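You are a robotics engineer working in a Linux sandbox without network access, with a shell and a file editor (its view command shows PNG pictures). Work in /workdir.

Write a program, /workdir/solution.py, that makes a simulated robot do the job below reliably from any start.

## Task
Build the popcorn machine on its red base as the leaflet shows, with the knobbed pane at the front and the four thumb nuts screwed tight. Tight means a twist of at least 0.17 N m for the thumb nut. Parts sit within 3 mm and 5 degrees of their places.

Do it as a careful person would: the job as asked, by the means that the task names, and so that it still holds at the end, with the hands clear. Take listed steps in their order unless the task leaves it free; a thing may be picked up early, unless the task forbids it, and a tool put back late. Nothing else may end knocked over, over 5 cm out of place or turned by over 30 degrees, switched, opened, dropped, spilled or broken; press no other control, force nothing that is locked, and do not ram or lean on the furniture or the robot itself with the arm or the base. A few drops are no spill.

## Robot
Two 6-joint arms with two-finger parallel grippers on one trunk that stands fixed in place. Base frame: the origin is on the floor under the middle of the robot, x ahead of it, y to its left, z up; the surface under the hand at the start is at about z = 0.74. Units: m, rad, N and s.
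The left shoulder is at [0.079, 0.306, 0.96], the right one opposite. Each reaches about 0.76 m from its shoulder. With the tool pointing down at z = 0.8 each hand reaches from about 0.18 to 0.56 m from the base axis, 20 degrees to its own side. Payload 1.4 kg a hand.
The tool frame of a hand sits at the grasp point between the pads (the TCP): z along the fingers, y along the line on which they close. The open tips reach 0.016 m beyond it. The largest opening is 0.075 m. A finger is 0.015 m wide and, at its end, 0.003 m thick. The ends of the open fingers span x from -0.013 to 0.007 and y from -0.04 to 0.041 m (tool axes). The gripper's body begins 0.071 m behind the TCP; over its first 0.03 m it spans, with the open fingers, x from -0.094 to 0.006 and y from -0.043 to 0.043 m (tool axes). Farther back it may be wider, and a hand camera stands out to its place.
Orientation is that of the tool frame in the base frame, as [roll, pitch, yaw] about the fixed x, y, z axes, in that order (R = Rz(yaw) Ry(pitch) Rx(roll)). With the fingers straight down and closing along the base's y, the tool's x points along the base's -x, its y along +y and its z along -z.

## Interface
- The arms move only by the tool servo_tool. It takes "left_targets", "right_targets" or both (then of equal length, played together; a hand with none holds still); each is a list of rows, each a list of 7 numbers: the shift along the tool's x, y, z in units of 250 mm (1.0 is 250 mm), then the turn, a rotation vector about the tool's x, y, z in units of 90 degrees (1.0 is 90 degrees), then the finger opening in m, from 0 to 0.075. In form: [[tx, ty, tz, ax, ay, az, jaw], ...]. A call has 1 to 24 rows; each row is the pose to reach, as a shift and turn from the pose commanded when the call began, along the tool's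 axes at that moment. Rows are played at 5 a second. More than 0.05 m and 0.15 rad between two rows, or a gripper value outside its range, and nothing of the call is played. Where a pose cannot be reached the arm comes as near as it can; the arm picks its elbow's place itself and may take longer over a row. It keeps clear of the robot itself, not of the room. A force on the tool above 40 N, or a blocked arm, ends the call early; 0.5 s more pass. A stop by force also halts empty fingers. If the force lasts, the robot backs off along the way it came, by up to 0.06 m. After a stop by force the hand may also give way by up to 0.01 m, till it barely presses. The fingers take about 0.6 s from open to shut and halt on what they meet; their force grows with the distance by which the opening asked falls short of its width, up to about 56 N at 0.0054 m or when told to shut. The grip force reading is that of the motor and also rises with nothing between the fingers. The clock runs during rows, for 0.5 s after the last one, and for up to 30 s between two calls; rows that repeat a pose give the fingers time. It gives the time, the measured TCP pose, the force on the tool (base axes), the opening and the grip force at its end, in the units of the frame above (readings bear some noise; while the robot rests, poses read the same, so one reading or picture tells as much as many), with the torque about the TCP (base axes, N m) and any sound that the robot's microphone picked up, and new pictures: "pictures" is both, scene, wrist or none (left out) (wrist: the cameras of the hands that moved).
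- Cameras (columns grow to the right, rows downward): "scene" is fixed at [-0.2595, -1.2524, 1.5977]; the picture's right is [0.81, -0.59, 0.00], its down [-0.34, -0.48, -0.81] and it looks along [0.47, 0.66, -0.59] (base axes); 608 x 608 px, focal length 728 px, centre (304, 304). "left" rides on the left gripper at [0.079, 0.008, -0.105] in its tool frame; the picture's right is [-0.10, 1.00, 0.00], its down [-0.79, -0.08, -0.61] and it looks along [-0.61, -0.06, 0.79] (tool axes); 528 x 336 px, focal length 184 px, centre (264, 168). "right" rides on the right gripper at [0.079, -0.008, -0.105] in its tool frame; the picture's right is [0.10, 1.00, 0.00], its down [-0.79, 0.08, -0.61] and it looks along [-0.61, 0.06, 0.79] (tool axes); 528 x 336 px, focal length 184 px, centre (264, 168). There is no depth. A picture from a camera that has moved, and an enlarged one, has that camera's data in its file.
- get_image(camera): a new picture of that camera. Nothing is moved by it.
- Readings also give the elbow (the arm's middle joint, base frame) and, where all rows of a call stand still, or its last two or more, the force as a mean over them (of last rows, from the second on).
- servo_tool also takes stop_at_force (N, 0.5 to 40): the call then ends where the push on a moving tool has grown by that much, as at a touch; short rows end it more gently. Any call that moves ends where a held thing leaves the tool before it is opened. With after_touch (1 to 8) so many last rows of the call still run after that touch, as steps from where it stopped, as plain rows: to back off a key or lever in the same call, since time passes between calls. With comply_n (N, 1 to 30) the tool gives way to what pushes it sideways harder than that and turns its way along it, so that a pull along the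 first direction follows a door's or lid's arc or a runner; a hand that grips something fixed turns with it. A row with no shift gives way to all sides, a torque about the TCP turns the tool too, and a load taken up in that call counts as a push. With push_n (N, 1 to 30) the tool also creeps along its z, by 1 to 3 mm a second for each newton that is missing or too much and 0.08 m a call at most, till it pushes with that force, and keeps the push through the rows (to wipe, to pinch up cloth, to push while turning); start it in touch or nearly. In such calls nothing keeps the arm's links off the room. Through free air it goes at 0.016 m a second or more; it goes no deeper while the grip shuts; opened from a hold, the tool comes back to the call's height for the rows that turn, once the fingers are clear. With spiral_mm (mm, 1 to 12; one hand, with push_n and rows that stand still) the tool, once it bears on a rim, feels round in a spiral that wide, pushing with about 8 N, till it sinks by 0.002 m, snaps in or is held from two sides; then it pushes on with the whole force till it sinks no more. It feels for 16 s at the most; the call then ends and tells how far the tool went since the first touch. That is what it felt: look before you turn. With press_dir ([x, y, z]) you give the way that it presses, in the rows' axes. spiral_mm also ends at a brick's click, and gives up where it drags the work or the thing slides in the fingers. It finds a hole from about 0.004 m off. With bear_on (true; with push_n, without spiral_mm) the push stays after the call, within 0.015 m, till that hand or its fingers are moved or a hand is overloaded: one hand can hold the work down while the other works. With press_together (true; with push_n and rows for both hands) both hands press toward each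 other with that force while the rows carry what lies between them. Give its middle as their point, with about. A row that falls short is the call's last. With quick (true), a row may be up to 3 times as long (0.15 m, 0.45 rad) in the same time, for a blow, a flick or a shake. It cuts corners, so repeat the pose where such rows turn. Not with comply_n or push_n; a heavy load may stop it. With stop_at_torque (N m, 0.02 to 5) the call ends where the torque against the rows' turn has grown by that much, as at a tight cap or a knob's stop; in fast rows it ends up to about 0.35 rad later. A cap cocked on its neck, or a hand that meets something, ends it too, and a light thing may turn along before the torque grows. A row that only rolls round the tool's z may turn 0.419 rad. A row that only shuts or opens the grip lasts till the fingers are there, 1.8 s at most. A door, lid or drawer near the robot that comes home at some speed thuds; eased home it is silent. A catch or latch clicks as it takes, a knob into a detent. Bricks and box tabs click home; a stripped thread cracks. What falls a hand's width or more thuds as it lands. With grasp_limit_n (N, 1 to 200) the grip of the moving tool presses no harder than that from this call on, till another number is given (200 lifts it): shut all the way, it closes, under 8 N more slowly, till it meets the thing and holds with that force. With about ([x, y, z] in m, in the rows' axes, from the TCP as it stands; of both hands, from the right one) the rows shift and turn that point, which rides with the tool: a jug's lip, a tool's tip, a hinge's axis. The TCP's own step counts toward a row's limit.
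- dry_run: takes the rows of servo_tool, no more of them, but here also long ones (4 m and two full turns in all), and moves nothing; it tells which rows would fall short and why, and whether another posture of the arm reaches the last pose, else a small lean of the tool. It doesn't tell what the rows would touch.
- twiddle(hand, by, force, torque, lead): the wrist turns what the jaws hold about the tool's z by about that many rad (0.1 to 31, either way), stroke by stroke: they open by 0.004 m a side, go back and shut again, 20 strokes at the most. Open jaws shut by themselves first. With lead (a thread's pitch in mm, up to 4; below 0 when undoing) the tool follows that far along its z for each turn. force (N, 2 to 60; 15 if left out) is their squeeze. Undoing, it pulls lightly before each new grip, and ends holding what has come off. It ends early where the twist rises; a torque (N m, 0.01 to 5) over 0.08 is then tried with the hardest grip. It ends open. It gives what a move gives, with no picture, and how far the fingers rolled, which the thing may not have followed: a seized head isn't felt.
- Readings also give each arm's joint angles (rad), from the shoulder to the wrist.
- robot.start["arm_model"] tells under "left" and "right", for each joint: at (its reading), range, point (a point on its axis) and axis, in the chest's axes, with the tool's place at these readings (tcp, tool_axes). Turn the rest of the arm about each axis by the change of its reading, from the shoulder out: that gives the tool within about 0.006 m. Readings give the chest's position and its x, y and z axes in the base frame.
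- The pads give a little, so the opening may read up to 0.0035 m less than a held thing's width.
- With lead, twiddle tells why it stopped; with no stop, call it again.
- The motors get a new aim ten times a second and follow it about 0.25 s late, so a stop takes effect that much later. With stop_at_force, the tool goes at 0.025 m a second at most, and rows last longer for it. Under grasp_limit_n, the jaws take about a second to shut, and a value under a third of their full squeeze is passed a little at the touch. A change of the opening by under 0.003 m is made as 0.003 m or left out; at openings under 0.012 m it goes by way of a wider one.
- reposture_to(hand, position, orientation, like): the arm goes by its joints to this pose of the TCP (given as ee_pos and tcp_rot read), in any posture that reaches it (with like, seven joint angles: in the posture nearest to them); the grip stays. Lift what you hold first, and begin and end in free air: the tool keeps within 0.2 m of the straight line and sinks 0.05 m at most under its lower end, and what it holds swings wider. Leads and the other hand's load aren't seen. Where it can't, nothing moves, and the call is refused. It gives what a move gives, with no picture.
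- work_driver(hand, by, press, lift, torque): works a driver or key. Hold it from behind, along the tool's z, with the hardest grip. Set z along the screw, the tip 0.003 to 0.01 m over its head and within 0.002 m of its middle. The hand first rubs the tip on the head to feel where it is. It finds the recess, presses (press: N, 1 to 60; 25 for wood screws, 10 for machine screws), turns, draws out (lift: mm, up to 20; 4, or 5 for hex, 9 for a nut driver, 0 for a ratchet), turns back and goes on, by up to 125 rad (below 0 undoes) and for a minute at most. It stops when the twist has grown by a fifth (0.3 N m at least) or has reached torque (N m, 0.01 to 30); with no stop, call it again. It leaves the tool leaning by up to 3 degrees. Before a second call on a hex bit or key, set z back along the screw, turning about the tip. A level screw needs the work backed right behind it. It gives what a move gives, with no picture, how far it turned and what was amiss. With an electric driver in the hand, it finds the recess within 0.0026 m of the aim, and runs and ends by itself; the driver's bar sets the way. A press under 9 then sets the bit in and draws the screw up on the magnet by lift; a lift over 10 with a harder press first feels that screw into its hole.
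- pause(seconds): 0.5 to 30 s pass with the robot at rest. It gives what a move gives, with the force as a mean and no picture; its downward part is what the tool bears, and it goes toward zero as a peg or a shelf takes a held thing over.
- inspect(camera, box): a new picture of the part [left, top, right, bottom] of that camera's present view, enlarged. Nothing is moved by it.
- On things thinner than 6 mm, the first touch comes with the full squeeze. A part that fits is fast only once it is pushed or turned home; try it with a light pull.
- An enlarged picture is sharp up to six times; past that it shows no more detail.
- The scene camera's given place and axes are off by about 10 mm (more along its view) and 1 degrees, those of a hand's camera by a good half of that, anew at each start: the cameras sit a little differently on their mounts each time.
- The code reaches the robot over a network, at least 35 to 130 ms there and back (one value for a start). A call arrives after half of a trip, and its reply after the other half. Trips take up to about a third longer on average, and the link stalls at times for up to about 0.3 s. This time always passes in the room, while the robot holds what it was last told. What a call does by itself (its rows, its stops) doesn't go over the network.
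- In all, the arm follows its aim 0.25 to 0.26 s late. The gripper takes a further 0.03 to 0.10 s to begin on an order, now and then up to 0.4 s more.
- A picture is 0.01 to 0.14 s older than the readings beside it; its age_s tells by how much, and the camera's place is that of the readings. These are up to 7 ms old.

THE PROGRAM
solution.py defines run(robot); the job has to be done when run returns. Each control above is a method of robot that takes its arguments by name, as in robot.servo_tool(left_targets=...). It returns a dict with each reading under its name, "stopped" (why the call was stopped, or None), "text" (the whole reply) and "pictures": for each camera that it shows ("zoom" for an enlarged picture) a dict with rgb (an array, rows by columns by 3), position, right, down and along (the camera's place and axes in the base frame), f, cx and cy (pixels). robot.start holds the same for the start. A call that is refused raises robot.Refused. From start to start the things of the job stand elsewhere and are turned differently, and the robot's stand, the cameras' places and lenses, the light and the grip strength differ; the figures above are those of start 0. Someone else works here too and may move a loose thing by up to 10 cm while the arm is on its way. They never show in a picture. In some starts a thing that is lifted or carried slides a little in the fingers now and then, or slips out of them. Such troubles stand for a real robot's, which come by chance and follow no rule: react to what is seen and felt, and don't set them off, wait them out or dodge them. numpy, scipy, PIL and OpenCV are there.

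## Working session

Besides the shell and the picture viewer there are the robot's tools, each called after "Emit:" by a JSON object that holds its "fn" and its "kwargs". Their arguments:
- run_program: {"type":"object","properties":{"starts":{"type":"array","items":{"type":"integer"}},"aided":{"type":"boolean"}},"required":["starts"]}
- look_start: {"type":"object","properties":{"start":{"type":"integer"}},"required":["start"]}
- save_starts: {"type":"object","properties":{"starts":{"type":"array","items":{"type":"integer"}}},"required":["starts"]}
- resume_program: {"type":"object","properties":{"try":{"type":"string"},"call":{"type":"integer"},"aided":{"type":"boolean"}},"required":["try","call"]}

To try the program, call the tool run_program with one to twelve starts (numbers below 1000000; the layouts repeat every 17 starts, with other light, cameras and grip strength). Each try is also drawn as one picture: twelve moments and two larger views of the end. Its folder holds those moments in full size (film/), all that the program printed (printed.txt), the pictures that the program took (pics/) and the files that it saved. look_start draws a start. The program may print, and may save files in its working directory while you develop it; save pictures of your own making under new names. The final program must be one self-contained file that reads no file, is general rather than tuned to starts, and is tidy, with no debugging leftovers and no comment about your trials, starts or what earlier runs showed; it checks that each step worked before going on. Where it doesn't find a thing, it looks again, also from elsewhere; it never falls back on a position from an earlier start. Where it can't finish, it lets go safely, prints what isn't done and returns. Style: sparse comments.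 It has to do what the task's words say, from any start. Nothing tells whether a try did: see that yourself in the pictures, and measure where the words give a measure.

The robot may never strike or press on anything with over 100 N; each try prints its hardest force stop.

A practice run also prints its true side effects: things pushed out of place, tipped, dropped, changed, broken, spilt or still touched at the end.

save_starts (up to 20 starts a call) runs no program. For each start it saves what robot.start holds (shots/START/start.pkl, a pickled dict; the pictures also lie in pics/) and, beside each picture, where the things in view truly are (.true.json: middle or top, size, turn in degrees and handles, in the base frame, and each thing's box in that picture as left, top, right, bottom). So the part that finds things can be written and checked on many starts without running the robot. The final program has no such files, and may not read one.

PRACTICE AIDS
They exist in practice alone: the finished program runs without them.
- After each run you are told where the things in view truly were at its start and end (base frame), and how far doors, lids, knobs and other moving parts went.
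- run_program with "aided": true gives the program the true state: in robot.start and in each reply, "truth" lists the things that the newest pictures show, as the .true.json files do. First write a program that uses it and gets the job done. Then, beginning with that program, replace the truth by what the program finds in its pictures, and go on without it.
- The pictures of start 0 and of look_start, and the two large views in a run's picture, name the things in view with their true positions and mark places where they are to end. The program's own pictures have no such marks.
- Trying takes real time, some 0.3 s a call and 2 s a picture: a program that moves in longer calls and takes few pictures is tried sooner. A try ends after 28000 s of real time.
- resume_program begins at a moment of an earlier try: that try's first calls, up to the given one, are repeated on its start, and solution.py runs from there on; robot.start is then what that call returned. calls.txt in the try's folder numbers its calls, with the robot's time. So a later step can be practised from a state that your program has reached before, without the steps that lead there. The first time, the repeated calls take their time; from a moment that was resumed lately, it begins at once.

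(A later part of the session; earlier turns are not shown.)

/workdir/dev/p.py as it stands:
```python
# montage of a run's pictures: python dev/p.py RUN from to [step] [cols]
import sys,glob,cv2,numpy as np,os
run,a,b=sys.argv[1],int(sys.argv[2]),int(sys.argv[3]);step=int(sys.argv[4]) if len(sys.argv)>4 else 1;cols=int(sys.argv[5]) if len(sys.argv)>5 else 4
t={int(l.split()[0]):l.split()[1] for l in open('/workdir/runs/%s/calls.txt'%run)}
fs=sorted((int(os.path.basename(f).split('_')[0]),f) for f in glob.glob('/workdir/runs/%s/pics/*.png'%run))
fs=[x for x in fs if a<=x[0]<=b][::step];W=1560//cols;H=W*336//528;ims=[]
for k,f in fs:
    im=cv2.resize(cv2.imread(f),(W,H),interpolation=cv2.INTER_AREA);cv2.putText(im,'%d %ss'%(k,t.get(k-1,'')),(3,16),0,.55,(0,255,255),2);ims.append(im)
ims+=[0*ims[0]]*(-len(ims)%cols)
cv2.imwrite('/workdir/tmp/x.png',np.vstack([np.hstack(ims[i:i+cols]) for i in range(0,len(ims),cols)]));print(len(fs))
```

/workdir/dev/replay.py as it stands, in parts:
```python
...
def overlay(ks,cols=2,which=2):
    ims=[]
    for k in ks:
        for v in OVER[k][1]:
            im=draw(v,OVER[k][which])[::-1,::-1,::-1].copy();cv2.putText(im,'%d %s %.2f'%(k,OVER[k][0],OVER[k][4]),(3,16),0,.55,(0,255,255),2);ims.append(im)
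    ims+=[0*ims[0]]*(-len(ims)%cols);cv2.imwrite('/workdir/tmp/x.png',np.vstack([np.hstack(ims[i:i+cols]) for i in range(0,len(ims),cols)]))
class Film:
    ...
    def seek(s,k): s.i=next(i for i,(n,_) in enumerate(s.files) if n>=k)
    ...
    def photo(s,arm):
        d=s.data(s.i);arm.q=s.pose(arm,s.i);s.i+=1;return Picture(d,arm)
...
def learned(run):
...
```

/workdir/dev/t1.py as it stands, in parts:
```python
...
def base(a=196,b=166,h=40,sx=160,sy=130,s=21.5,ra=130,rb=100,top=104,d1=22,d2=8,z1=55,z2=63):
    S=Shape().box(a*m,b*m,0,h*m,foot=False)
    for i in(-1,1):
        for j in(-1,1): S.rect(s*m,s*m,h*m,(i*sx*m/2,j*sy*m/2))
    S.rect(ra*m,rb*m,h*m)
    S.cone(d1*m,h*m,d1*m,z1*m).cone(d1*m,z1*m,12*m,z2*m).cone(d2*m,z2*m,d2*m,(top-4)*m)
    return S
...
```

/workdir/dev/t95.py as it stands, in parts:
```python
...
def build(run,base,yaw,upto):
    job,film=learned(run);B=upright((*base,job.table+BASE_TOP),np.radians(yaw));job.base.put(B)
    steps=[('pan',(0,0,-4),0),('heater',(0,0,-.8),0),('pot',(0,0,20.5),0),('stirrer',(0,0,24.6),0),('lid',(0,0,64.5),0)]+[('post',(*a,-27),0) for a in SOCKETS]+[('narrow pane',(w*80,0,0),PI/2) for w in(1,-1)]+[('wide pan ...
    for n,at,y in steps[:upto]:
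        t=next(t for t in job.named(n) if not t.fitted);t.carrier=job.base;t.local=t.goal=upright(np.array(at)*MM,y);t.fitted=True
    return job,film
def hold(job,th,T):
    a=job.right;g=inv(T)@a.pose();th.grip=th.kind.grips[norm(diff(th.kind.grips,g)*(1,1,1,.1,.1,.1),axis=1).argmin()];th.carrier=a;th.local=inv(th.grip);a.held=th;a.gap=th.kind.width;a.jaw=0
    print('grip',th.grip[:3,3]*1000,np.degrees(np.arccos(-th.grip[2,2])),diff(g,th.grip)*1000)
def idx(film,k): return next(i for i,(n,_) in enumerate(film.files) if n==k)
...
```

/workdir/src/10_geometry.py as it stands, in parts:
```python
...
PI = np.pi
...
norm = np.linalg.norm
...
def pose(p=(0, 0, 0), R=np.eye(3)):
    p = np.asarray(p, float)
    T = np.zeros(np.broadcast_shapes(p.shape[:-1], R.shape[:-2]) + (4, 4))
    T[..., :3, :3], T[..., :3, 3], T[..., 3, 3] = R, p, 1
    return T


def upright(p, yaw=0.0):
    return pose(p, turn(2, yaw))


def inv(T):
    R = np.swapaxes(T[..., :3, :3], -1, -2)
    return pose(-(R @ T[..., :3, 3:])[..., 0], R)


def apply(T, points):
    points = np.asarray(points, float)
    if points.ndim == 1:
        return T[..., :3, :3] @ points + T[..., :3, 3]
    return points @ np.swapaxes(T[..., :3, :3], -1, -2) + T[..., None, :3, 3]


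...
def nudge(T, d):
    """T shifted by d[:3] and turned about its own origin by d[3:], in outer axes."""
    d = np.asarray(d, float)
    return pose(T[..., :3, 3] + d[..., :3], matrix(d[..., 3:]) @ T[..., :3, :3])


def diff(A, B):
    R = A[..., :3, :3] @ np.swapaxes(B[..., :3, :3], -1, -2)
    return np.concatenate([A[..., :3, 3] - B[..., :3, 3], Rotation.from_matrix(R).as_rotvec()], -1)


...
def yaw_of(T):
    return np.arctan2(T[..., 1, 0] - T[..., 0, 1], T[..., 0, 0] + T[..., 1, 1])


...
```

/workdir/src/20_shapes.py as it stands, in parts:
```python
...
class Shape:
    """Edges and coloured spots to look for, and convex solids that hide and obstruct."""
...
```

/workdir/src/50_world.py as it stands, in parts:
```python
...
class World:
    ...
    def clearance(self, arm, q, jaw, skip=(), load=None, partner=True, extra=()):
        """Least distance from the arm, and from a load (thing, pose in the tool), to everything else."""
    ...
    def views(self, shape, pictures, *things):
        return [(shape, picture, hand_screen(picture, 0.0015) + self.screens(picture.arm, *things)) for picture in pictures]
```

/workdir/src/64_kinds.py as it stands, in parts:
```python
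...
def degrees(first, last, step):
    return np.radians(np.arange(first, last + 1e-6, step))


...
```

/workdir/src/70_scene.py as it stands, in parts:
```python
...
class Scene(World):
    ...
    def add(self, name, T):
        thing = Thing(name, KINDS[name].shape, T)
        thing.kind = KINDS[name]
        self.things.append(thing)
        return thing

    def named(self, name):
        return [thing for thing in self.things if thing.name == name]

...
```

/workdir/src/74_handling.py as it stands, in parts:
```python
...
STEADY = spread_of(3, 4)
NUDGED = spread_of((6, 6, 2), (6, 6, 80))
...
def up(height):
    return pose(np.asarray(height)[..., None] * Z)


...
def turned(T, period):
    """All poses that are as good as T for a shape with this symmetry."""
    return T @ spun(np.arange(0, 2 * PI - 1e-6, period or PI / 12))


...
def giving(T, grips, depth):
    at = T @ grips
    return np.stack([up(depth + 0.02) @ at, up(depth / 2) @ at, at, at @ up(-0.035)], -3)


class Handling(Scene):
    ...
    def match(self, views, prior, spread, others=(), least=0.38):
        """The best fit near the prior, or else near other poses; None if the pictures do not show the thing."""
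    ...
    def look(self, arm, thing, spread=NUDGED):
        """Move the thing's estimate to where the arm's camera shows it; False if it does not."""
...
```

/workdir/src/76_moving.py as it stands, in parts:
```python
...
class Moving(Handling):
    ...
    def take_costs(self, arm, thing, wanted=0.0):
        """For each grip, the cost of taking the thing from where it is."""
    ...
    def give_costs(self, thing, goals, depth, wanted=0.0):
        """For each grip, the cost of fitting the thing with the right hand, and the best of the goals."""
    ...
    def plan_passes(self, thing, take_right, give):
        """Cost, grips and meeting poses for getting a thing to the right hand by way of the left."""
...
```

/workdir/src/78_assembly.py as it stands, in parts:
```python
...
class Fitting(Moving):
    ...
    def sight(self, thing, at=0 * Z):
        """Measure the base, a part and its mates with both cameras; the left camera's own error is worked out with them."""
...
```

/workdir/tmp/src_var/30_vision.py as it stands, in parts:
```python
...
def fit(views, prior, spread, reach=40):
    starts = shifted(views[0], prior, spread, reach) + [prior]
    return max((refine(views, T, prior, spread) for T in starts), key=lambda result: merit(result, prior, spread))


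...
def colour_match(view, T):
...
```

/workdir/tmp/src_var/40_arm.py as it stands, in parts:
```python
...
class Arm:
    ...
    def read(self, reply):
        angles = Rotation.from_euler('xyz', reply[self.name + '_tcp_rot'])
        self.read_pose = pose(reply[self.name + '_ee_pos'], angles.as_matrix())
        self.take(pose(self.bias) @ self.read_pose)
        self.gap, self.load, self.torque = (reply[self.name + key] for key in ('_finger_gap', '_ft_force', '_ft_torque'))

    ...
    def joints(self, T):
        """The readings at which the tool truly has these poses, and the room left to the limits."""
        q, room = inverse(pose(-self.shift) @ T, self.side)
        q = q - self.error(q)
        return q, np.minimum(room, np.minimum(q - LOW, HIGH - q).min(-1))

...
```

View /workdir/tmp/a.png

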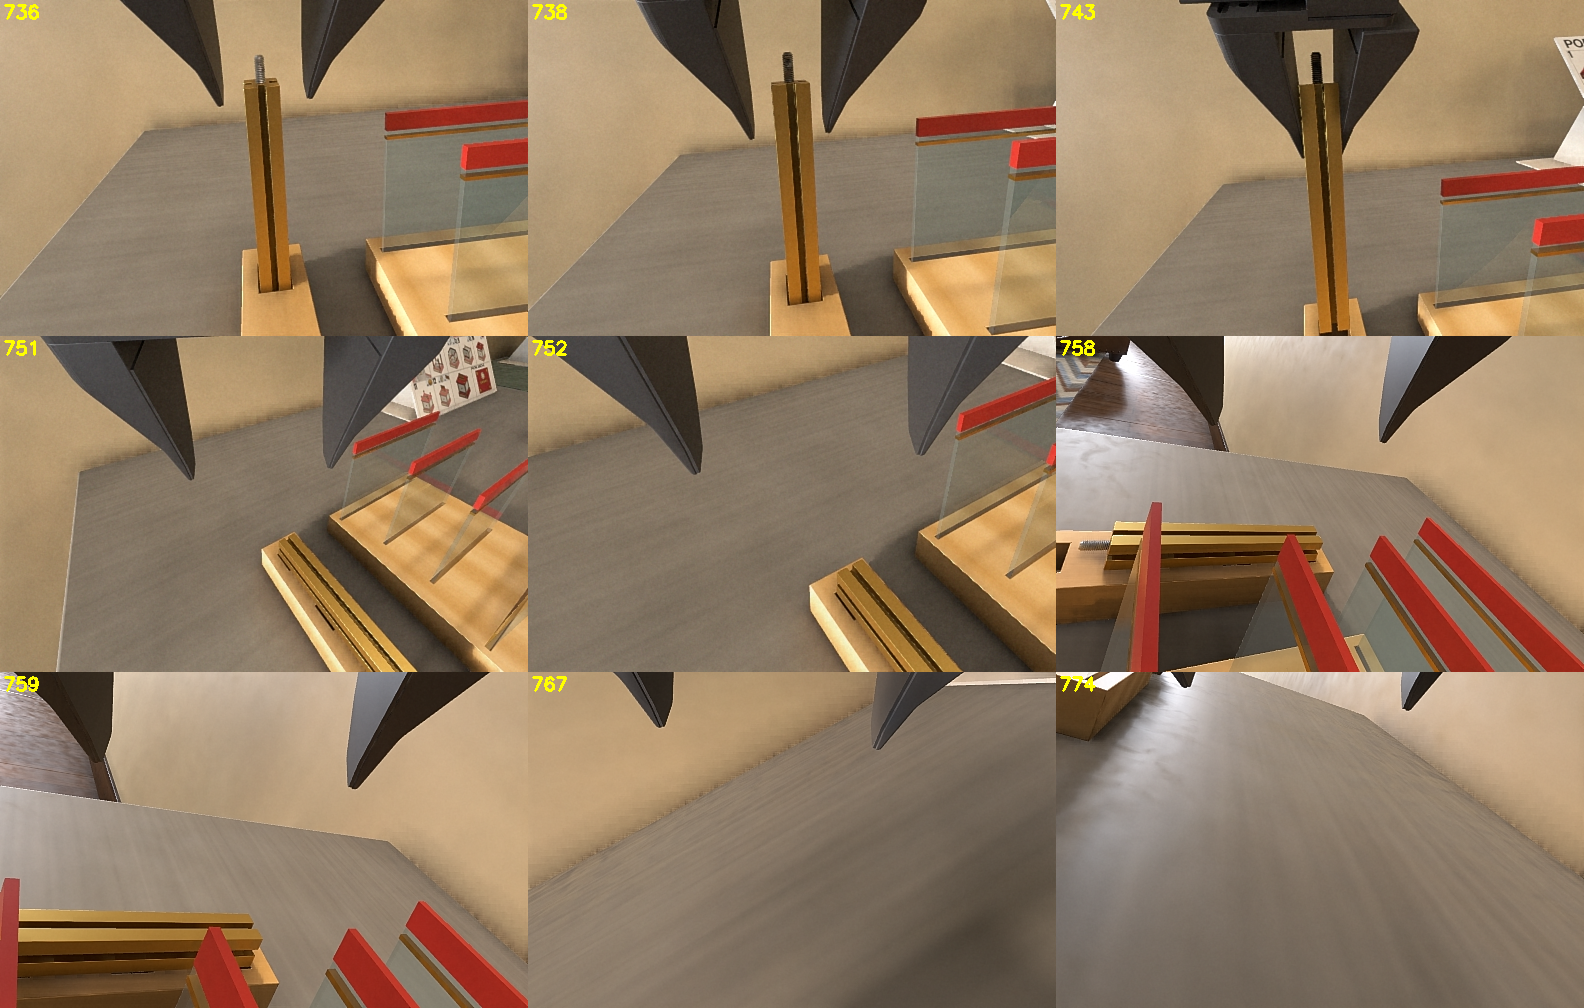

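View /workdir/tmp/b.png

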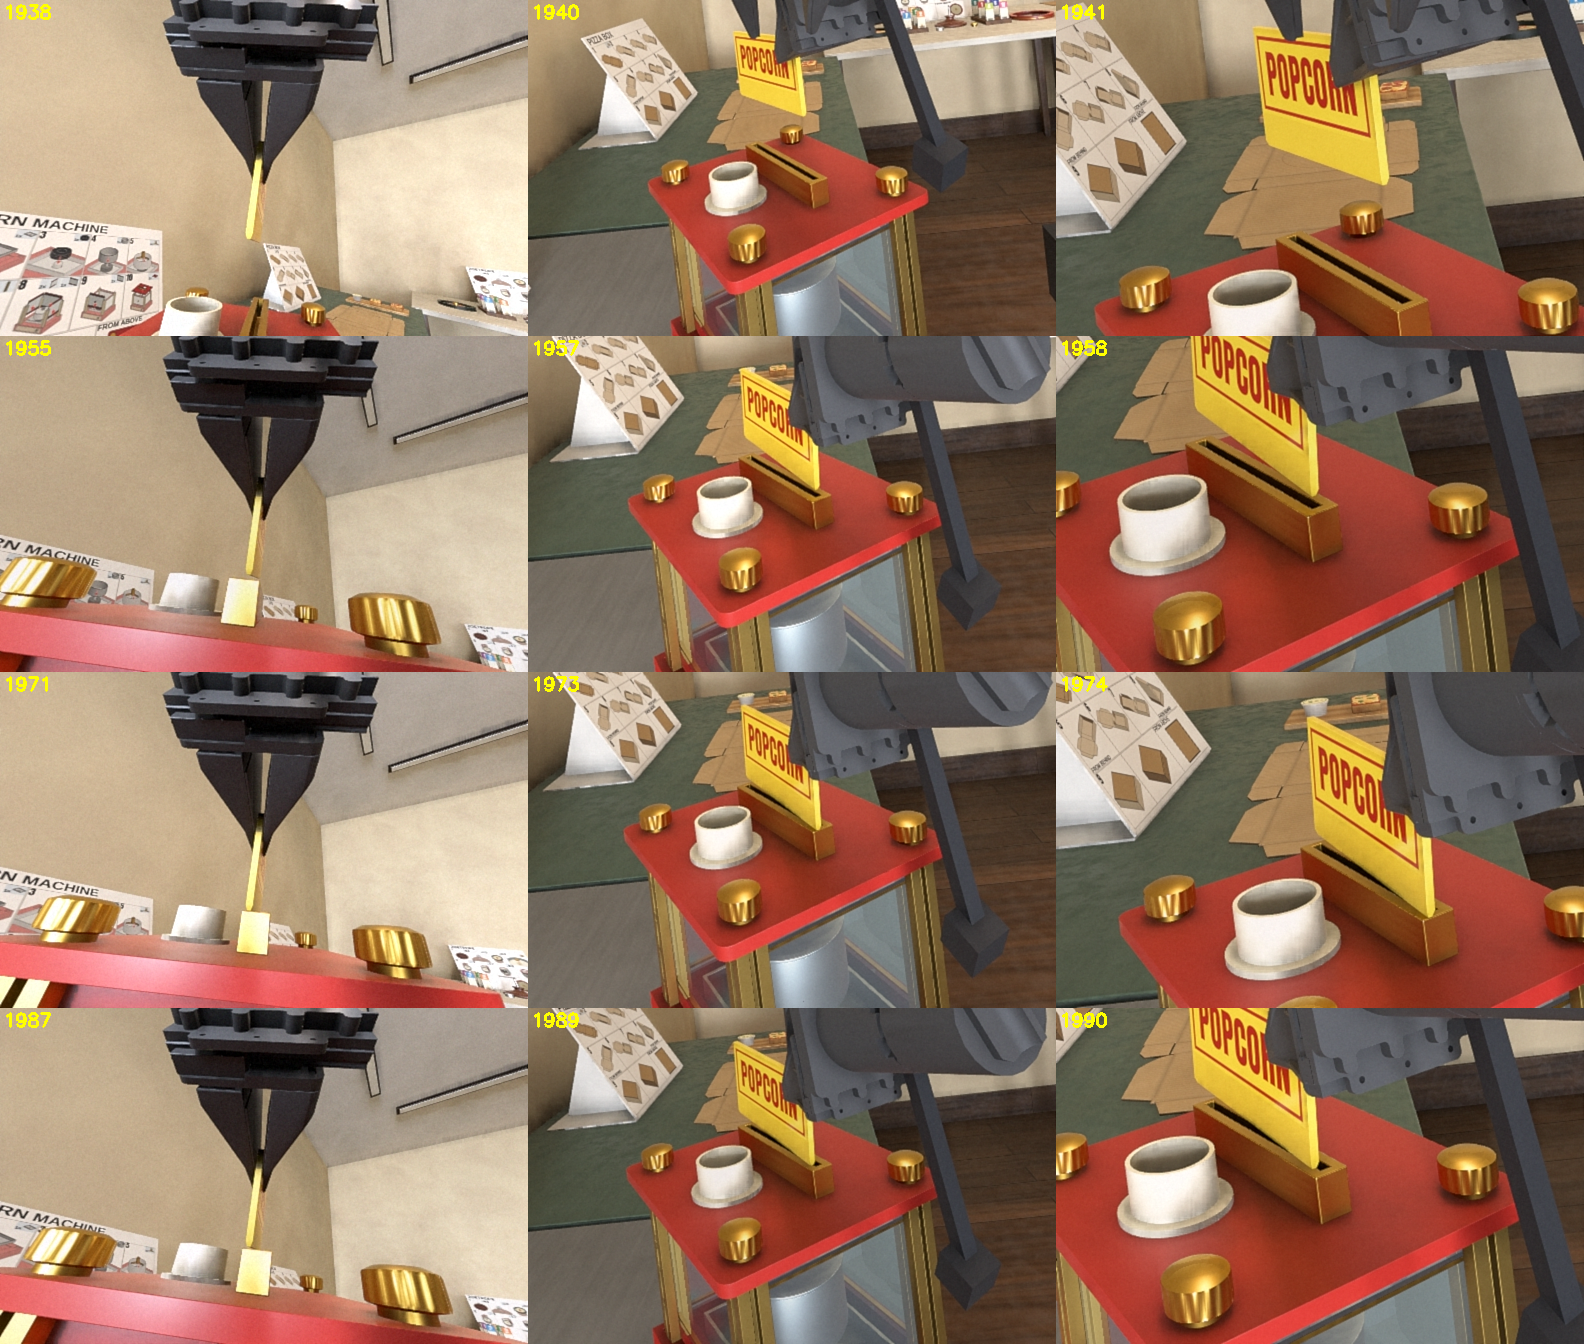

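```bash
cd /workdir; cat > dev/t103.py <<'E'
exec(open('/workdir/dev/t95.py').read().split("if __name__")[0])
job,film=learned('043_start113');R,L=job.right,job.left
# find the base from the left picture 1940
film.seek(1971);R.q=film.pose(R,film.i);L.q=film.pose(L,film.i+2);print(R.pose()[:3,3]*1000,R.pose()[:3,:3].round(2))
H=R.pose();ax=H[:3,2]*(1,1,0);ax/=norm(ax)
for flip in(0,):
    yaw=np.arctan2(-ax[1],-ax[0]) if 1 else 0
    for yy in(yaw,yaw+PI):
        B=upright((0,0,0),yy);c=H[:3,3]+ax*.045-apply(B,(0,-.01,0))
        job,film=build('043_start113',c[:2],np.degrees(yy),19);R,L=job.right,job.left
        film.seek(1971);R.q=film.pose(R,film.i);film.seek(1973);L.q=film.pose(L,film.i)
        roof=job.named('roof')[0];n=len(OVER);job.look(L,roof,2*NUDGED);print(np.degrees(yy),c*1000,OVER[-1][4],diff(roof.local,roof.goal)*1000)
        if OVER[-1][4]<.5: continue
        th=job.named('sign')[0];goal=upright((0,-.01,.143));job.mates=[roof];roof.local=roof.goal
        give,g=job.give_costs(th,turned(goal,th.shape.period),.015)
        K=th.kind
        for i in np.argsort(give)[:40:2]:
            runs=giving(job.base.pose()@goal,K.grips[i],.015);q=R.joints(runs)[0]
            print(i,round(give[i],2),K.grips[i][:3,3]*1000,K.grips[i][:3,2].round(2),(job.clearance(R,q,.014,[th],partner=False)*1000).round(1))
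        print('sides');
        for i in np.argsort(give):
            if K.costs[i]>=.4 and np.isfinite(give[i]):
                runs=giving(job.base.pose()@goal,K.grips[i],.015);q=R.joints(runs)[0]
                print(i,round(give[i],2),K.grips[i][:3,3]*1000,K.grips[i][:3,2].round(2),(job.clearance(R,q,.014,[th],partner=False)*1000).round(1))
        print('sign at',th.pose()[:3,3]*1000,np.degrees(yaw_of(th.pose())),[job.take_costs(a,th).min() for a in(L,R)])
        p=job.plan_passes(th,job.take_costs(R,th),give);print(p[0],[(K.grips[i][:3,3]*1000,K.grips[i][:3,2].round(2)) for i in p[1]])
E
python dev/t103.py; python dev/p.py 043_start113 1840 1925 1 4; grep -n "def hand_balls" -B1 -A22 src/20_shapes.py
```

```text
[ 362.2 -369.3  998.1] [[-0.1  0.8  0.5]
 [ 0.2  0.5 -0.8]
 [-1.   0.  -0.2]]
121.50931753507 [ 377.2 -412.9  998.1] 0.4303011482256234 [ -3.7 -22.7   4.8  -0.8   2.1  22.6]
301.50931753507 [ 394.3 -402.4  998.1] 0.6719773154885358 [ 4.5  2.5  4.7 -2.3 -4.7 22. ]
72 0.54 [ 0.  0. 56.] [ 0.5  0.  -0.9] [56.5 29.9 23.  51.9]
73 0.58 [ 0.  0. 56.] [ 0.6  0.  -0.8] [57.1 30.5 23.6 49.1]
93 0.6 [14.3  0.  56. ] [ 0.3  0.  -0.9] [56.3 29.7 22.8 54.2]
50 0.61 [-14.3   0.   56. ] [ 0.5  0.  -0.9] [56.5 29.9 23.  52. ]
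74 0.63 [ 0.  0. 56.] [ 0.8  0.  -0.6] [58.2 31.6 24.6 46. ]
51 0.65 [-14.3   0.   56. ] [ 0.6  0.  -0.8] [57.1 30.5 23.6 49.4]
27 0.67 [-28.7   0.   56. ] [ 0.3  0.  -0.9] [56.3 29.8 23.9 56. ]
117 0.68 [28.7  0.  56. ] [ 0.6  0.  -0.8] [57.6 31.3 24.8 49.1]
138 0.7 [43.  0. 56.] [ 0.5  0.  -0.9] [59.1 31.6 24.1 51.9]
75 0.71 [ 0.  0. 56.] [ 0.9  0.  -0.5] [46.6 19.1 14.  42.6]
70 0.72 [ 0.  0. 56.] [ 0.2  0.  -1. ] [56.6 30.  23.1 56. ]
118 0.72 [28.7  0.  56. ] [ 0.8  0.  -0.6] [51.7 24.6 23.6 46. ]
5 0.74 [-43.   0.  56.] [ 0.3  0.  -0.9] [58.6 31.4 23.9 56.8]
48 0.75 [-14.3   0.   56. ] [ 0.2  0.  -1. ] [56.6 30.  23.1 56. ]
140 0.77 [43.  0. 56.] [ 0.8  0.  -0.6] [51.  23.5 16.  42.3]
53 0.78 [-14.3   0.   56. ] [ 0.9  0.  -0.5] [47.2 30.2 26.  43.4]
119 0.8 [28.7  0.  56. ] [ 0.9  0.  -0.5] [27.4 19.1 11.6 29.1]
92 0.81 [14.3  0.  56. ] [ 0.2  0.  -1. ] [56.6 30.  23.1 56. ]
8 0.85 [-43.   0.  56.] [ 0.8  0.  -0.6] [58.9 32.7 25.9 48.4]
31 0.86 [-28.7   0.   56. ] [ 0.9  0.  -0.5] [57.7 33.  26.  44.9]
sides
140 0.77 [43.  0. 56.] [ 0.8  0.  -0.6] [51.  23.5 16.  42.3]
141 0.84 [43.  0. 56.] [ 0.9  0.  -0.5] [26.6  7.8  7.8 29.1]
8 0.85 [-43.   0.  56.] [ 0.8  0.  -0.6] [58.9 32.7 25.9 48.4]
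9 0.94 [-43.   0.  56.] [ 0.9  0.  -0.5] [60.1 33.7 27.4 44.9]
32 0.98 [-28.7   0.   56. ] [ 0.9  0.  -0.3] [39.6 31.9 27.8 41.3]
154 1.04 [-45.   0.  48.] [ 0.7  0.  -0.7] [51.2 24.8 17.3 42. ]
10 1.07 [-43.   0.  56.] [ 0.9  0.  -0.3] [52.6 35.1 28.1 41.3]
155 1.17 [-45.   0.  48.] [ 0.9  0.  -0.5] [52.6 26.9 19.4 36.9]
156 1.39 [-45.   0.  48.] [ 1.   0.  -0.3] [44.8 28.9 22.4 31.5]
sign at [429.4 107.4 751.6] -90.32786365430911 [np.float64(0.37349177987046744), np.float64(0.48450067833440713)]
2.9933348345496817 [(array([28.7,  0. , 56. ]), array([-0.2,  0. , -1. ])), (array([-45.,   0.,  48.]), array([ 1. ,  0. , -0.3]))]
19
244-
245:def hand_balls(jaw, side):
246-    """Spheres (x, y, z, radius) that fill the hand, in the tool frame."""
247-    balls = []
248-    for z, r in ((14.5, 1.5), (9, 2), (2, 2.5), (-7, 3.5), (-17, 5), (-29, 7.5), (-43, 10.5), (-55, 12)):
249-        back = max(z - 22 - max(0, -z - 25), -94) + r
250-        for x in np.linspace(7 - r, back, int((7 - r - back) / max(2 * r, 7)) + 2):
251-            balls += [(x, way * (jaw / 2 / MM + r), z, r) for way in (-1, 1)]
252-    balls += [(x, y, -73, 20) for x in (-81, -56, -31, -7) for y in (-30, 0, 30)]
253-    balls += [(-44, 0, z, 36) for z in (-100, -130, -165)] + [(-84, 0, -92, 18)]
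254-    rail = 50 + (75 - max(jaw / MM - 18, 0)) / 2
255-    balls += [(-52, y, -60, 9) for y in np.outer((-1, 1), np.linspace(45, rail, 4)).ravel()]
256-    balls += [(x, 8 * side, -106, 14) for x in (0, 20, 40, 60)] + [(87, 8 * side, -110, CAMERA)]
257-    return np.array(balls) * MM
258-
259-
```

View /workdir/tmp/x.png

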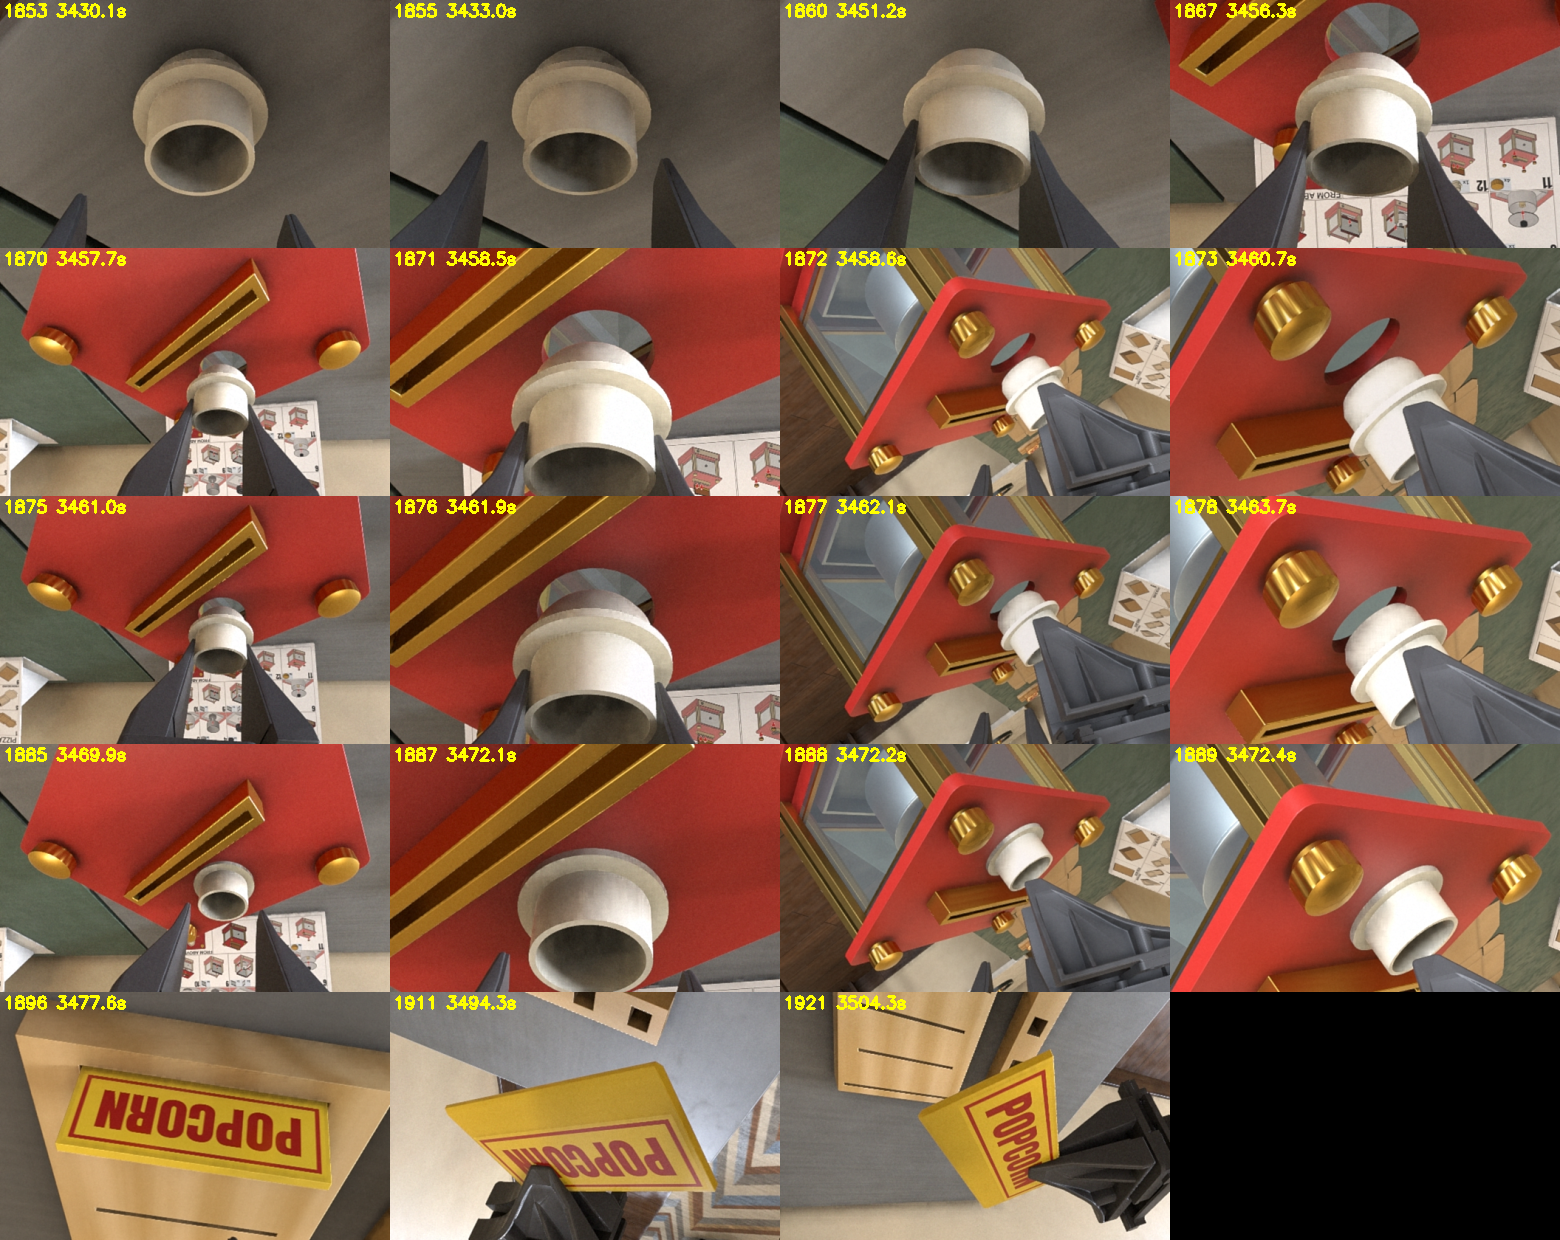

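```bash
cd /workdir; cat > dev/t104.py <<'E'
exec(open('/workdir/dev/t95.py').read().split("if __name__")[0])
job,film=build('043_start113',(.3988,-.3999),302.8,19);R,L=job.right,job.left
th=job.named('sign')[0];goal=upright((0,-.01,.143));roof=job.named('roof')[0];job.mates=[roof]
R.q=film.pose(R,idx(film,1971));hold(job,th,job.base.pose()@up(.015)@goal)
th.grip=th.kind.grips[156];th.local=inv(th.grip)
print('offset',R.offset*1000,L.offset*1000)
KS=[]
for k in(1938,1945,1950,1955,1964,1971,1987,2002,2015,2020,2040,2046,2051,2056,2061,2066,2077,2094,2108,2114,2119,2127,2143,2159,2181,2188,2193):
    film.seek(k);R.q=film.pose(R,film.i);L.q=film.pose(L,film.i+2);n=len(OVER)
    try: job.sight(th,-.055*X)
    except Trouble as e: print(e)
    if k in(1971,1987,2077): KS+=list(range(n,len(OVER)))
    W=inv(roof.pose()@inv(roof.goal))@th.pose()
    print(k,'near',(apply(W,-.055*X)-apply(goal,-.055*X))*1000,'far',(apply(W,.055*X)-apply(goal,.055*X))*1000,'hand',diff(inv(th.grip),th.local)*1000,'base',job.base.pose()[:3,3]*1000,'%.1f'%np.degrees(yaw_of(job.base.pose())),'roof',diff(roof.local,roof.goal)*1000,' '.join('%s %.2f'%(o[0][:4]+o[0][-1],o[4]) for o in OVER[n:]))
overlay(KS[:6],3)
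E
python dev/t104.py
```

```text
grip [-45.   0.  48.] 75.00000000000001 [ -0.6  -4.2   3.6  12.9 -72.2 -25.7]
offset [ -7.1  -1.8 -10.   84.2 -16.1  -1.1] [  6.   -2.6  -3.9  18.7   7.8 -33.5]
1938 near [-1.9  4.5 66.9] far [-2.   6.8 66. ] hand [-3.   0.6  3.  -2.8  0.2  2. ] base [ 396.  -405.7  791.1] -57.2 roof [ 0.5 -0.9  0.  -0.8 -0.9 -1.6] roofr 0.69 roofl 0.71 signl 0.72
1945 near [ 3.3 -0.9 27.8] far [ 3.3 -0.3 28.2] hand [-2.8  0.4 -0.2 -6.6  1.4  1.1] base [ 397.9 -408.1  790. ] -57.2 roof [ 1.  -0.8  0.1 -1.  -1.9 -3.1] roofr 0.61 roofl 0.77 signl 0.73
1950 near [ 8.2 -3.6 18. ] far [ 7.5 -3.6 31. ] hand [-3.3  0.5 -1.8 -5.4 -0.1  3.2] base [ 398.1 -406.4  790.2] -57.2 roof [ 0.8 -0.7  0.1 -1.4 -2.4 -1.6] roofr 0.00 roofl 0.70 signl 0.74
1955 near [ 6.2 -3.5 16.9] far [ 5.4 -3.  29.8] hand [-3.9  0.4 -2.3 -3.9  1.   3.8] base [ 398.7 -405.5  790.3] -57.2 roof [ 0.7 -0.5  0.1 -1.7 -2.8 -1. ] roofr 0.00 roofl 0.73 signl 0.75
1964 near [ 0.9  1.8 12.3] far [ 0.5  0.2 21.9] hand [-3.5 -0.1 -2.9  2.1  8.8  0.7] base [ 398.2 -405.3  790. ] -57.2 roof [ 0.7 -0.6  0.2 -2.  -3.1 -0.4] roofr 0.00 roofl 0.74 signl 0.77
1971 near [ 0.7  0.5 12.3] far [ 0.3 -2.2 20.9] hand [-3.3 -0.1 -2.9  1.8 10.3  0.2] base [ 398.2 -405.2  789.8] -57.2 roof [ 0.7 -0.5  0.2 -2.3 -3.4 -0.3] roofr 0.00 roofl 0.72 signl 0.75
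1987 near [ 4.5  2.2 14.7] far [ 3.9  3.1 26.1] hand [-4.2  0.2 -2.8 -1.2  1.7  2.8] base [ 398.6 -404.8  790. ] -57.2 roof [ 0.6 -0.4  0.2 -2.5 -3.6 -0.5] roofr 0.00 roofl 0.71 signl 0.73
2002 near [ 5.7 -1.3 20.4] far [ 4.8 -1.4 34.5] hand [-4.6  0.1 -3.3 -0.2  6.3  3.3] base [ 398.7 -404.7  790. ] -57.2 roof [ 0.6 -0.4  0.2 -2.7 -3.8 -0.3] roofr 0.00 roofl 0.74 signl 0.78
2015 near [ 4.6  0.1 15.9] far [ 3.9  0.6 28.7] hand [-4.2  0.2 -4.2 -0.7  8.5  3.7] base [ 398.8 -404.4  789.8] -57.2 roof [ 0.6 -0.4  0.3 -2.9 -4.  -0.1] roofr 0.00 roofl 0.73 signl 0.74
2020 near [ 5.2  2.  16.6] far [ 4.5  1.7 29.7] hand [-4.6  0.2 -4.3  0.1  7.2  3.9] base [ 399.2 -404.3  789.9] -57.2 roof [ 0.6 -0.3  0.3 -3.  -4.1 -0.1] roofr 0.00 roofl 0.71 signl 0.72
2040 near [-6.6  1.5 68.4] far [-6.6  1.2 67.5] hand [-2.8  0.7  0.6 -4.   4.1  1.4] base [ 397.1 -407.2  790.3] -57.2 roof [ 0.8 -0.9  0.3 -2.8 -4.3 -3.6] roofr 0.73 roofl 0.74 signl 0.81
2046 near [-1.4 -2.2 30.2] far [-1.4 -1.9 29.2] hand [-2.2  0.1 -2.6 -3.9  5.1  0.2] base [ 398.6 -410.6  789.1] -57.3 roof [ 1.4 -1.   0.3 -4.  -4.8 -8.1] roofr 0.64 roofl 0.75 signl 0.78
2051 near [ 5.8 -3.4 14.5] far [ 5.  -3.  27.6] hand [-2.6  0.5 -3.5 -5.6  7.4  1.5] base [ 399.  -408.4  790. ] -57.2 roof [ 1.2 -0.7  0.4 -4.1 -5.  -3.2] roofr 0.00 roofl 0.71 signl 0.77
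2056 near [ 6.  -3.2 17.8] far [ 5.2 -2.7 31.2] hand [-2.8  0.3 -3.3 -2.7  6.4  1.4] base [ 399.6 -407.1  789.9] -57.2 roof [ 1.  -0.5  0.4 -4.2 -5.2 -2. ] roofr 0.00 roofl 0.68 signl 0.80
2061 near [ 6.7 -1.8 16.9] far [ 5.9 -1.4 29.9] hand [-3.2  0.3 -3.6 -2.6  9.4  1.8] base [ 399.5 -406.3  790.1] -57.2 roof [ 0.9 -0.5  0.4 -4.2 -5.3 -1.3] roofr 0.00 roofl 0.70 signl 0.79
2066 near [ 5.8 -2.5 18.7] far [ 5.  -2.7 31.4] hand [-3.7  0.2 -3.7 -2.2  7.4  1.8] base [ 399.6 -405.7  790. ] -57.2 roof [ 0.8 -0.4  0.4 -4.2 -5.4 -0.9] roofr 0.00 roofl 0.71 signl 0.78
2077 near [ 5.2  3.4 16.8] far [ 4.5  4.6 29.1] hand [-3.8  0.1 -4.1 -0.8  8.3  0.7] base [ 399.3 -405.3  790. ] -57.2 roof [ 0.8 -0.4  0.5 -4.2 -5.5 -1. ] roofr 0.00 roofl 0.69 signl 0.77
2094 near [-2.7  1.7 12.7] far [-2.9  4.7 18.4] hand [-3.3  0.3 -3.9 -1.8  4.4  2.1] base [ 399.3 -406.7  790. ] -57.2 roof [ 1.  -0.5  0.5 -2.7 -3.9 -3.8] roofr 0.42 roofl 0.69 signl 0.78
2108 near [ 3.5 -4.5 18. ] far [ 2.8 -3.2 30. ] hand [-3.7  0.1 -4.3 -1.6  6.9  1.1] base [ 399.3 -405.9  790. ] -57.2 roof [ 0.8 -0.4  0.5 -2.9 -4.1 -1.5] roofr 0.00 roofl 0.72 signl 0.80
2114 near [-3.5  3.8 23.9] far [-4.1  2.5 35.4] hand [-2.8  0.8 -2.  -6.   2.7  2.9] base [ 398.8 -406.9  789.8] -57.2 roof [ 0.9 -0.6  0.6 -1.3 -3.7  2.3] roofr 0.79 roofl 0.72 signl 0.79
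2119 near [ 6.2 -2.6 18.5] far [ 5.4 -2.3 31.9] hand [-4.  -0.1 -2.5  1.6  4.4  2. ] base [ 398.6 -406.2  790.3] -57.2 roof [ 0.8 -0.6  0.6 -1.5 -3.9  0.9] roofr 0.00 roofl 0.69 signl 0.79
2127 near [-0.6  0.7 12.4] far [-0.8 -0.3 18.1] hand [-3.5 -0.2 -3.   2.5  8.9  1.2] base [ 398.4 -405.6  789.8] -57.2 roof [ 0.7 -0.5  0.6 -1.7 -4.1  0.3] roofr 0.00 roofl 0.67 signl 0.79
2143 near [ 5.6  1.4 20.2] far [ 4.8  1.2 33.5] hand [-4.2  0.2 -3.1 -0.7  7.7  2.5] base [ 398.8 -405.1  789.9] -57.2 roof [ 0.7 -0.4  0.6 -2.  -4.3  0.7] roofr 0.00 roofl 0.69 signl 0.79
2159 near [-1.1 -0.5 12.5] far [-1.3  1.4 19.3] hand [-3.5  0.3 -3.2 -2.6  9.   1.8] base [ 399.5 -404.3  789.7] -57.2 roof [ 0.6 -0.3  0.7 -2.1 -4.5  0.8] roofr 0.00 roofl 0.69 signl 0.79
2181 near [-7.7  0.6 61.5] far [-7.7  2.9 58.7] hand [-2.7  0.6  1.5 -4.9  1.  -0.1] base [ 397.6 -407.4  789.9] -57.2 roof [ 0.9 -0.8  0.7 -1.9 -4.7 -3.9] roofr 0.76 roofl 0.84 signl 0.86
2188 near [-0.3  1.2 29.5] far [-0.3  2.  29.4] hand [-2.6  0.3  0.9 -3.9  0.8 -0.8] base [ 397.5 -408.2  789.8] -57.2 roof [ 1.  -0.9  0.7 -1.7 -4.6 -3.6] roofr 0.59 roofl 0.84 signl 0.82
2193 near [ 8.7 -4.6 14.5] far [ 7.9 -4.1 27.5] hand [-2.8  0.3 -0.7 -4.2  6.1  0.4] base [ 398.3 -406.7  789.5] -57.2 roof [ 0.9 -0.7  0.7 -2.  -4.9 -1.8] roofr 0.00 roofl 0.81 signl 0.82
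```

View /workdir/tmp/x.png

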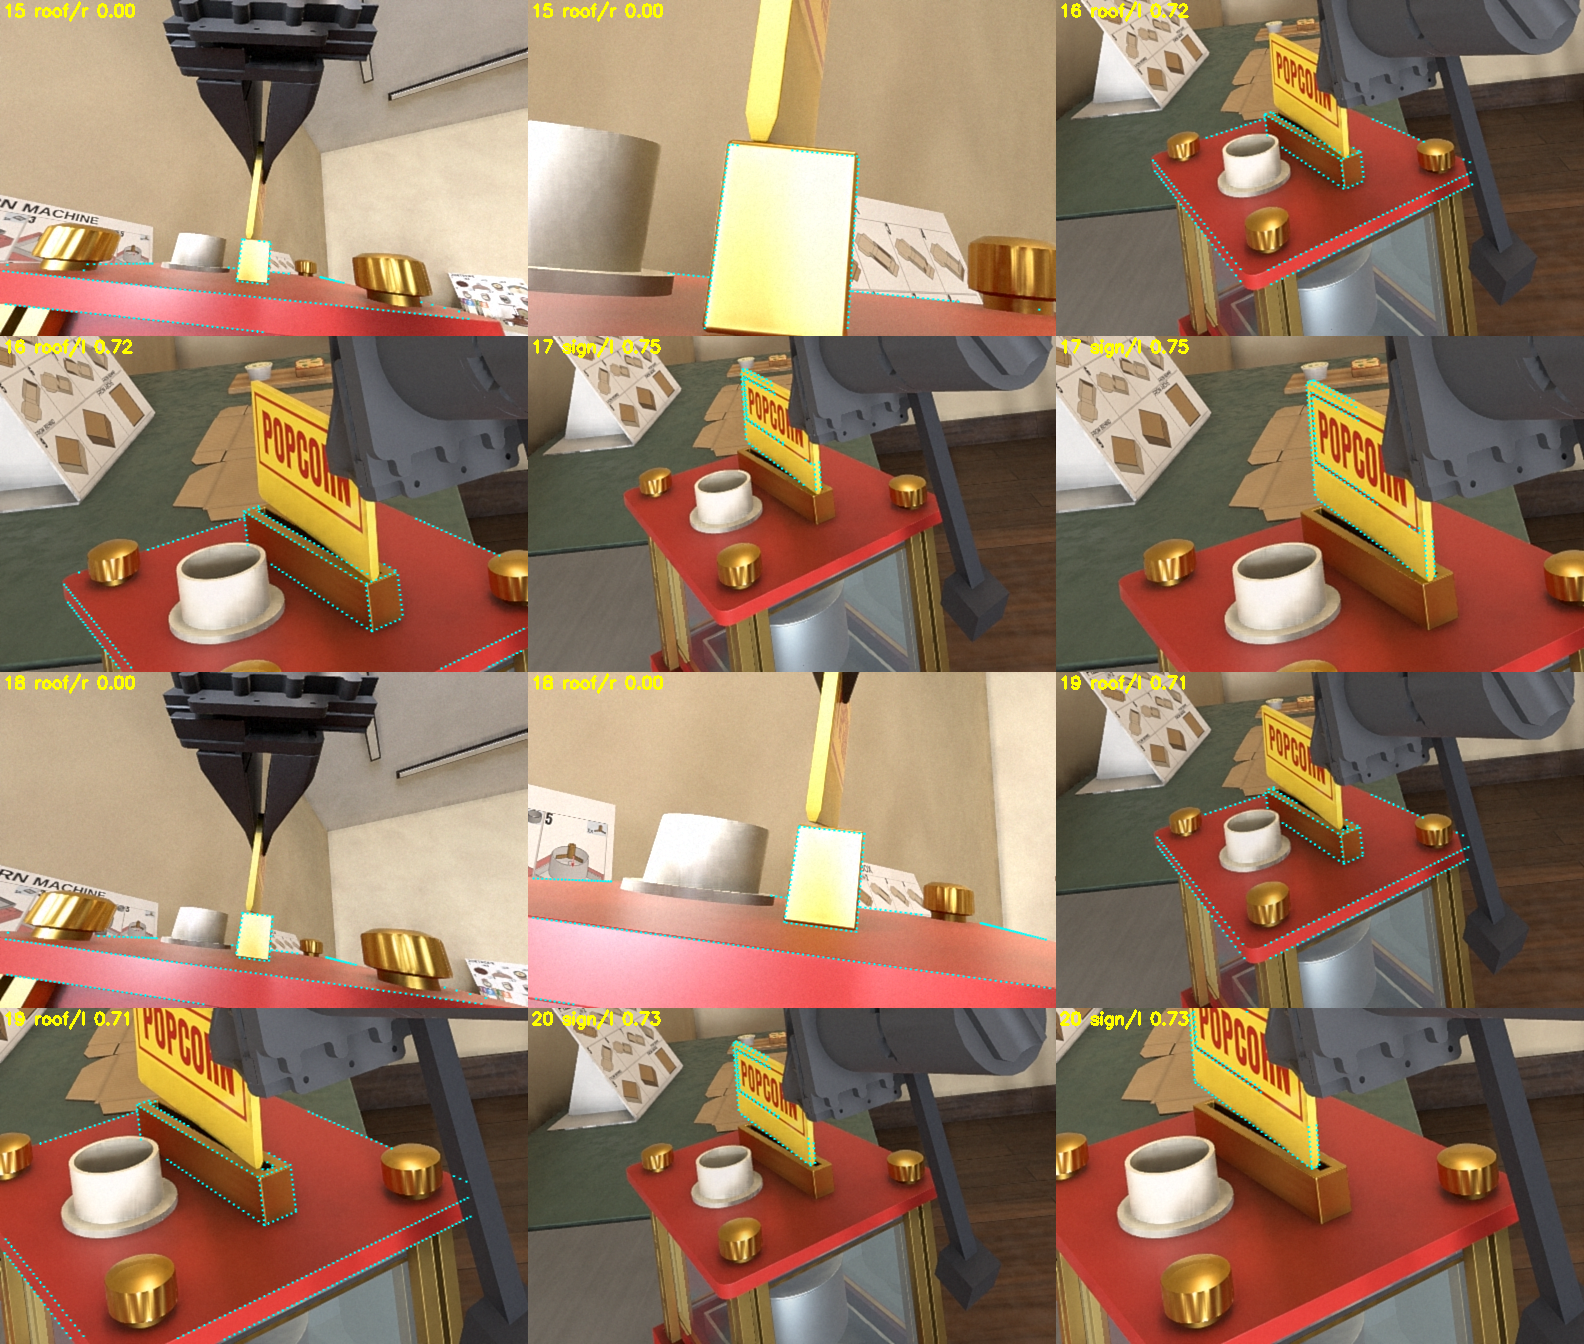

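```bash
cd /workdir; cat > dev/t105.py <<'E'
exec(open('/workdir/dev/t95.py').read().split("if __name__")[0])
job,film=build('043_start113',(.3988,-.3999),302.8,19);R,L=job.right,job.left
th=job.named('sign')[0];goal=upright((0,-.01,.143));roof=job.named('roof')[0];job.mates=[roof]
R.q=film.pose(R,idx(film,1971));hold(job,th,job.base.pose()@up(.015)@goal)
th.grip=th.kind.grips[156];th.local=inv(th.grip)
for k in(1938,1945,1950,1955,1971,1987):
    film.seek(k);R.q=film.pose(R,film.i);L.q=film.pose(L,film.i+2);n=len(OVER)
    job.sight(th,-.055*X);name,views,T,prior,score=OVER[n]
    f=fit(views,prior,STEADY,20);print(k,name,score,'%.2f'%f[1],'colour %.2f'%colour_match(views[0],f[0]),diff(f[0],prior)*1000)
E
python dev/t105.py &
cat > dev/t106.py <<'E'
exec(open('/workdir/dev/t95.py').read().split("if __name__")[0])
job,film=build('043_start115',(.413,-.330),40,13);th=job.named('roof')[0];goal=up(.13);R,L=job.right,job.left
job.mates=job.named('post')
R.q=film.pose(R,idx(film,1306));hold(job,th,job.base.pose()@up(.032)@goal)
frame=Shape().add(job.base.shape)
for m in job.mates: frame.add(m.shape,m.goal)
B=job.base.pose();rng=np.random.default_rng(0)
for k in(1306,1316,1330,1350,1387):
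    film.seek(k);R.q=film.pose(R,film.i);film.i+=2;pics=[film.photo(L),film.photo(L)]
    for j in range(3):
        prior=nudge(B,np.r_[rng.normal(0,.004,3),0,0,rng.normal(0,.01)]);t0=time.time()
        f=job.match(job.views(frame,pics,job.base,*job.mates),prior,3*STEADY)
        print(k,f and ('%.2f'%f[1],diff(f[0],B)*1000),'%.1f s'%(time.time()-t0))
overlay([3,6,9])
E
python dev/t106.py; wait
```

```text
grip [-45.   0.  48.] 75.00000000000001 [ -0.6  -4.2   3.6  12.9 -72.2 -25.7]
1938 roof/r 0.688770379765857 0.70 colour 0.63 [-3.7 -6.3  2.7 -1.1 -0.7 -0.5]
1945 roof/r 0.613672455505392 0.59 colour 0.33 [ 2.5 -3.   1.5 -2.  -1.3 -2.8]
1950 roof/r 0 0.78 colour 0.04 [ 0.1  0.7  2.1  1.  -1.4  1.8]
1955 roof/r 0 0.74 colour 0.04 [ 0.7 -1.1  2.6  2.2 -3.9  0.5]
1971 roof/r 0 0.62 colour 0.06 [-0.1 -4.8  0.7  0.7 -1.3  0.6]
1987 roof/r 0 0.73 colour 0.03 [ 0.5 -3.   2.1  3.  -2.9  0.7]
grip [  0. -10.  27.] 10.000000000000012 [-0.6 -0.4  2.2  0.9 23.7 23. ]
1306 ('0.56', array([ 2.5, -4.2,  1.7,  0.7,  0.6,  5. ])) 1.2 s
1306 ('0.55', array([ 1.8, -3.1,  3. , -1.5,  2.5, 11.4])) 1.2 s
1306 ('0.56', array([ 2.5, -4.2,  1.7,  0.6,  2.7,  8.2])) 1.2 s
1316 ('0.50', array([ 2.6, -3.9,  1.3,  3.5,  2.5,  3.8])) 1.3 s
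1316 ('0.56', array([ 2.4, -3.6,  2.5, -1.4,  2.9, 10.6])) 1.3 s
1316 ('0.54', array([ 2.6, -3.8,  2. ,  0.3,  3.8,  9.2])) 1.3 s
1330 ('0.53', array([ 3.2, -3.2,  1.7,  3. ,  0.6,  8.3])) 1.2 s
1330 ('0.53', array([ 2.6, -3.3,  3.6, -9. ,  4.5, 11.1])) 1.2 s
1330 ('0.44', array([ 3.2, -4.6,  0.9,  2.5,  0.3, -2.8])) 1.3 s
1350 ('0.66', array([ 3.6, -3.5,  3. , -3.5,  3.5, 13.7])) 0.5 s
1350 ('0.64', array([ 3.3, -3.6,  2.8, -3.8,  6.8, 13.1])) 1.1 s
1350 ('0.65', array([ 3.4, -3.2,  3.3, -4.2,  3.1, 14.9])) 0.5 s
1387 ('0.41', array([ 1.9,  0.8,  3.4,  4.4, -8.5, -2.9])) 1.3 s
1387 ('0.38', array([ 1.7,  0.2,  0.5, -1.6, -2.1,  5.3])) 1.2 s
1387 ('0.38', array([ 1.8,  0.1,  0.3, -0.9, -3.1,  3.6])) 1.2 s
```

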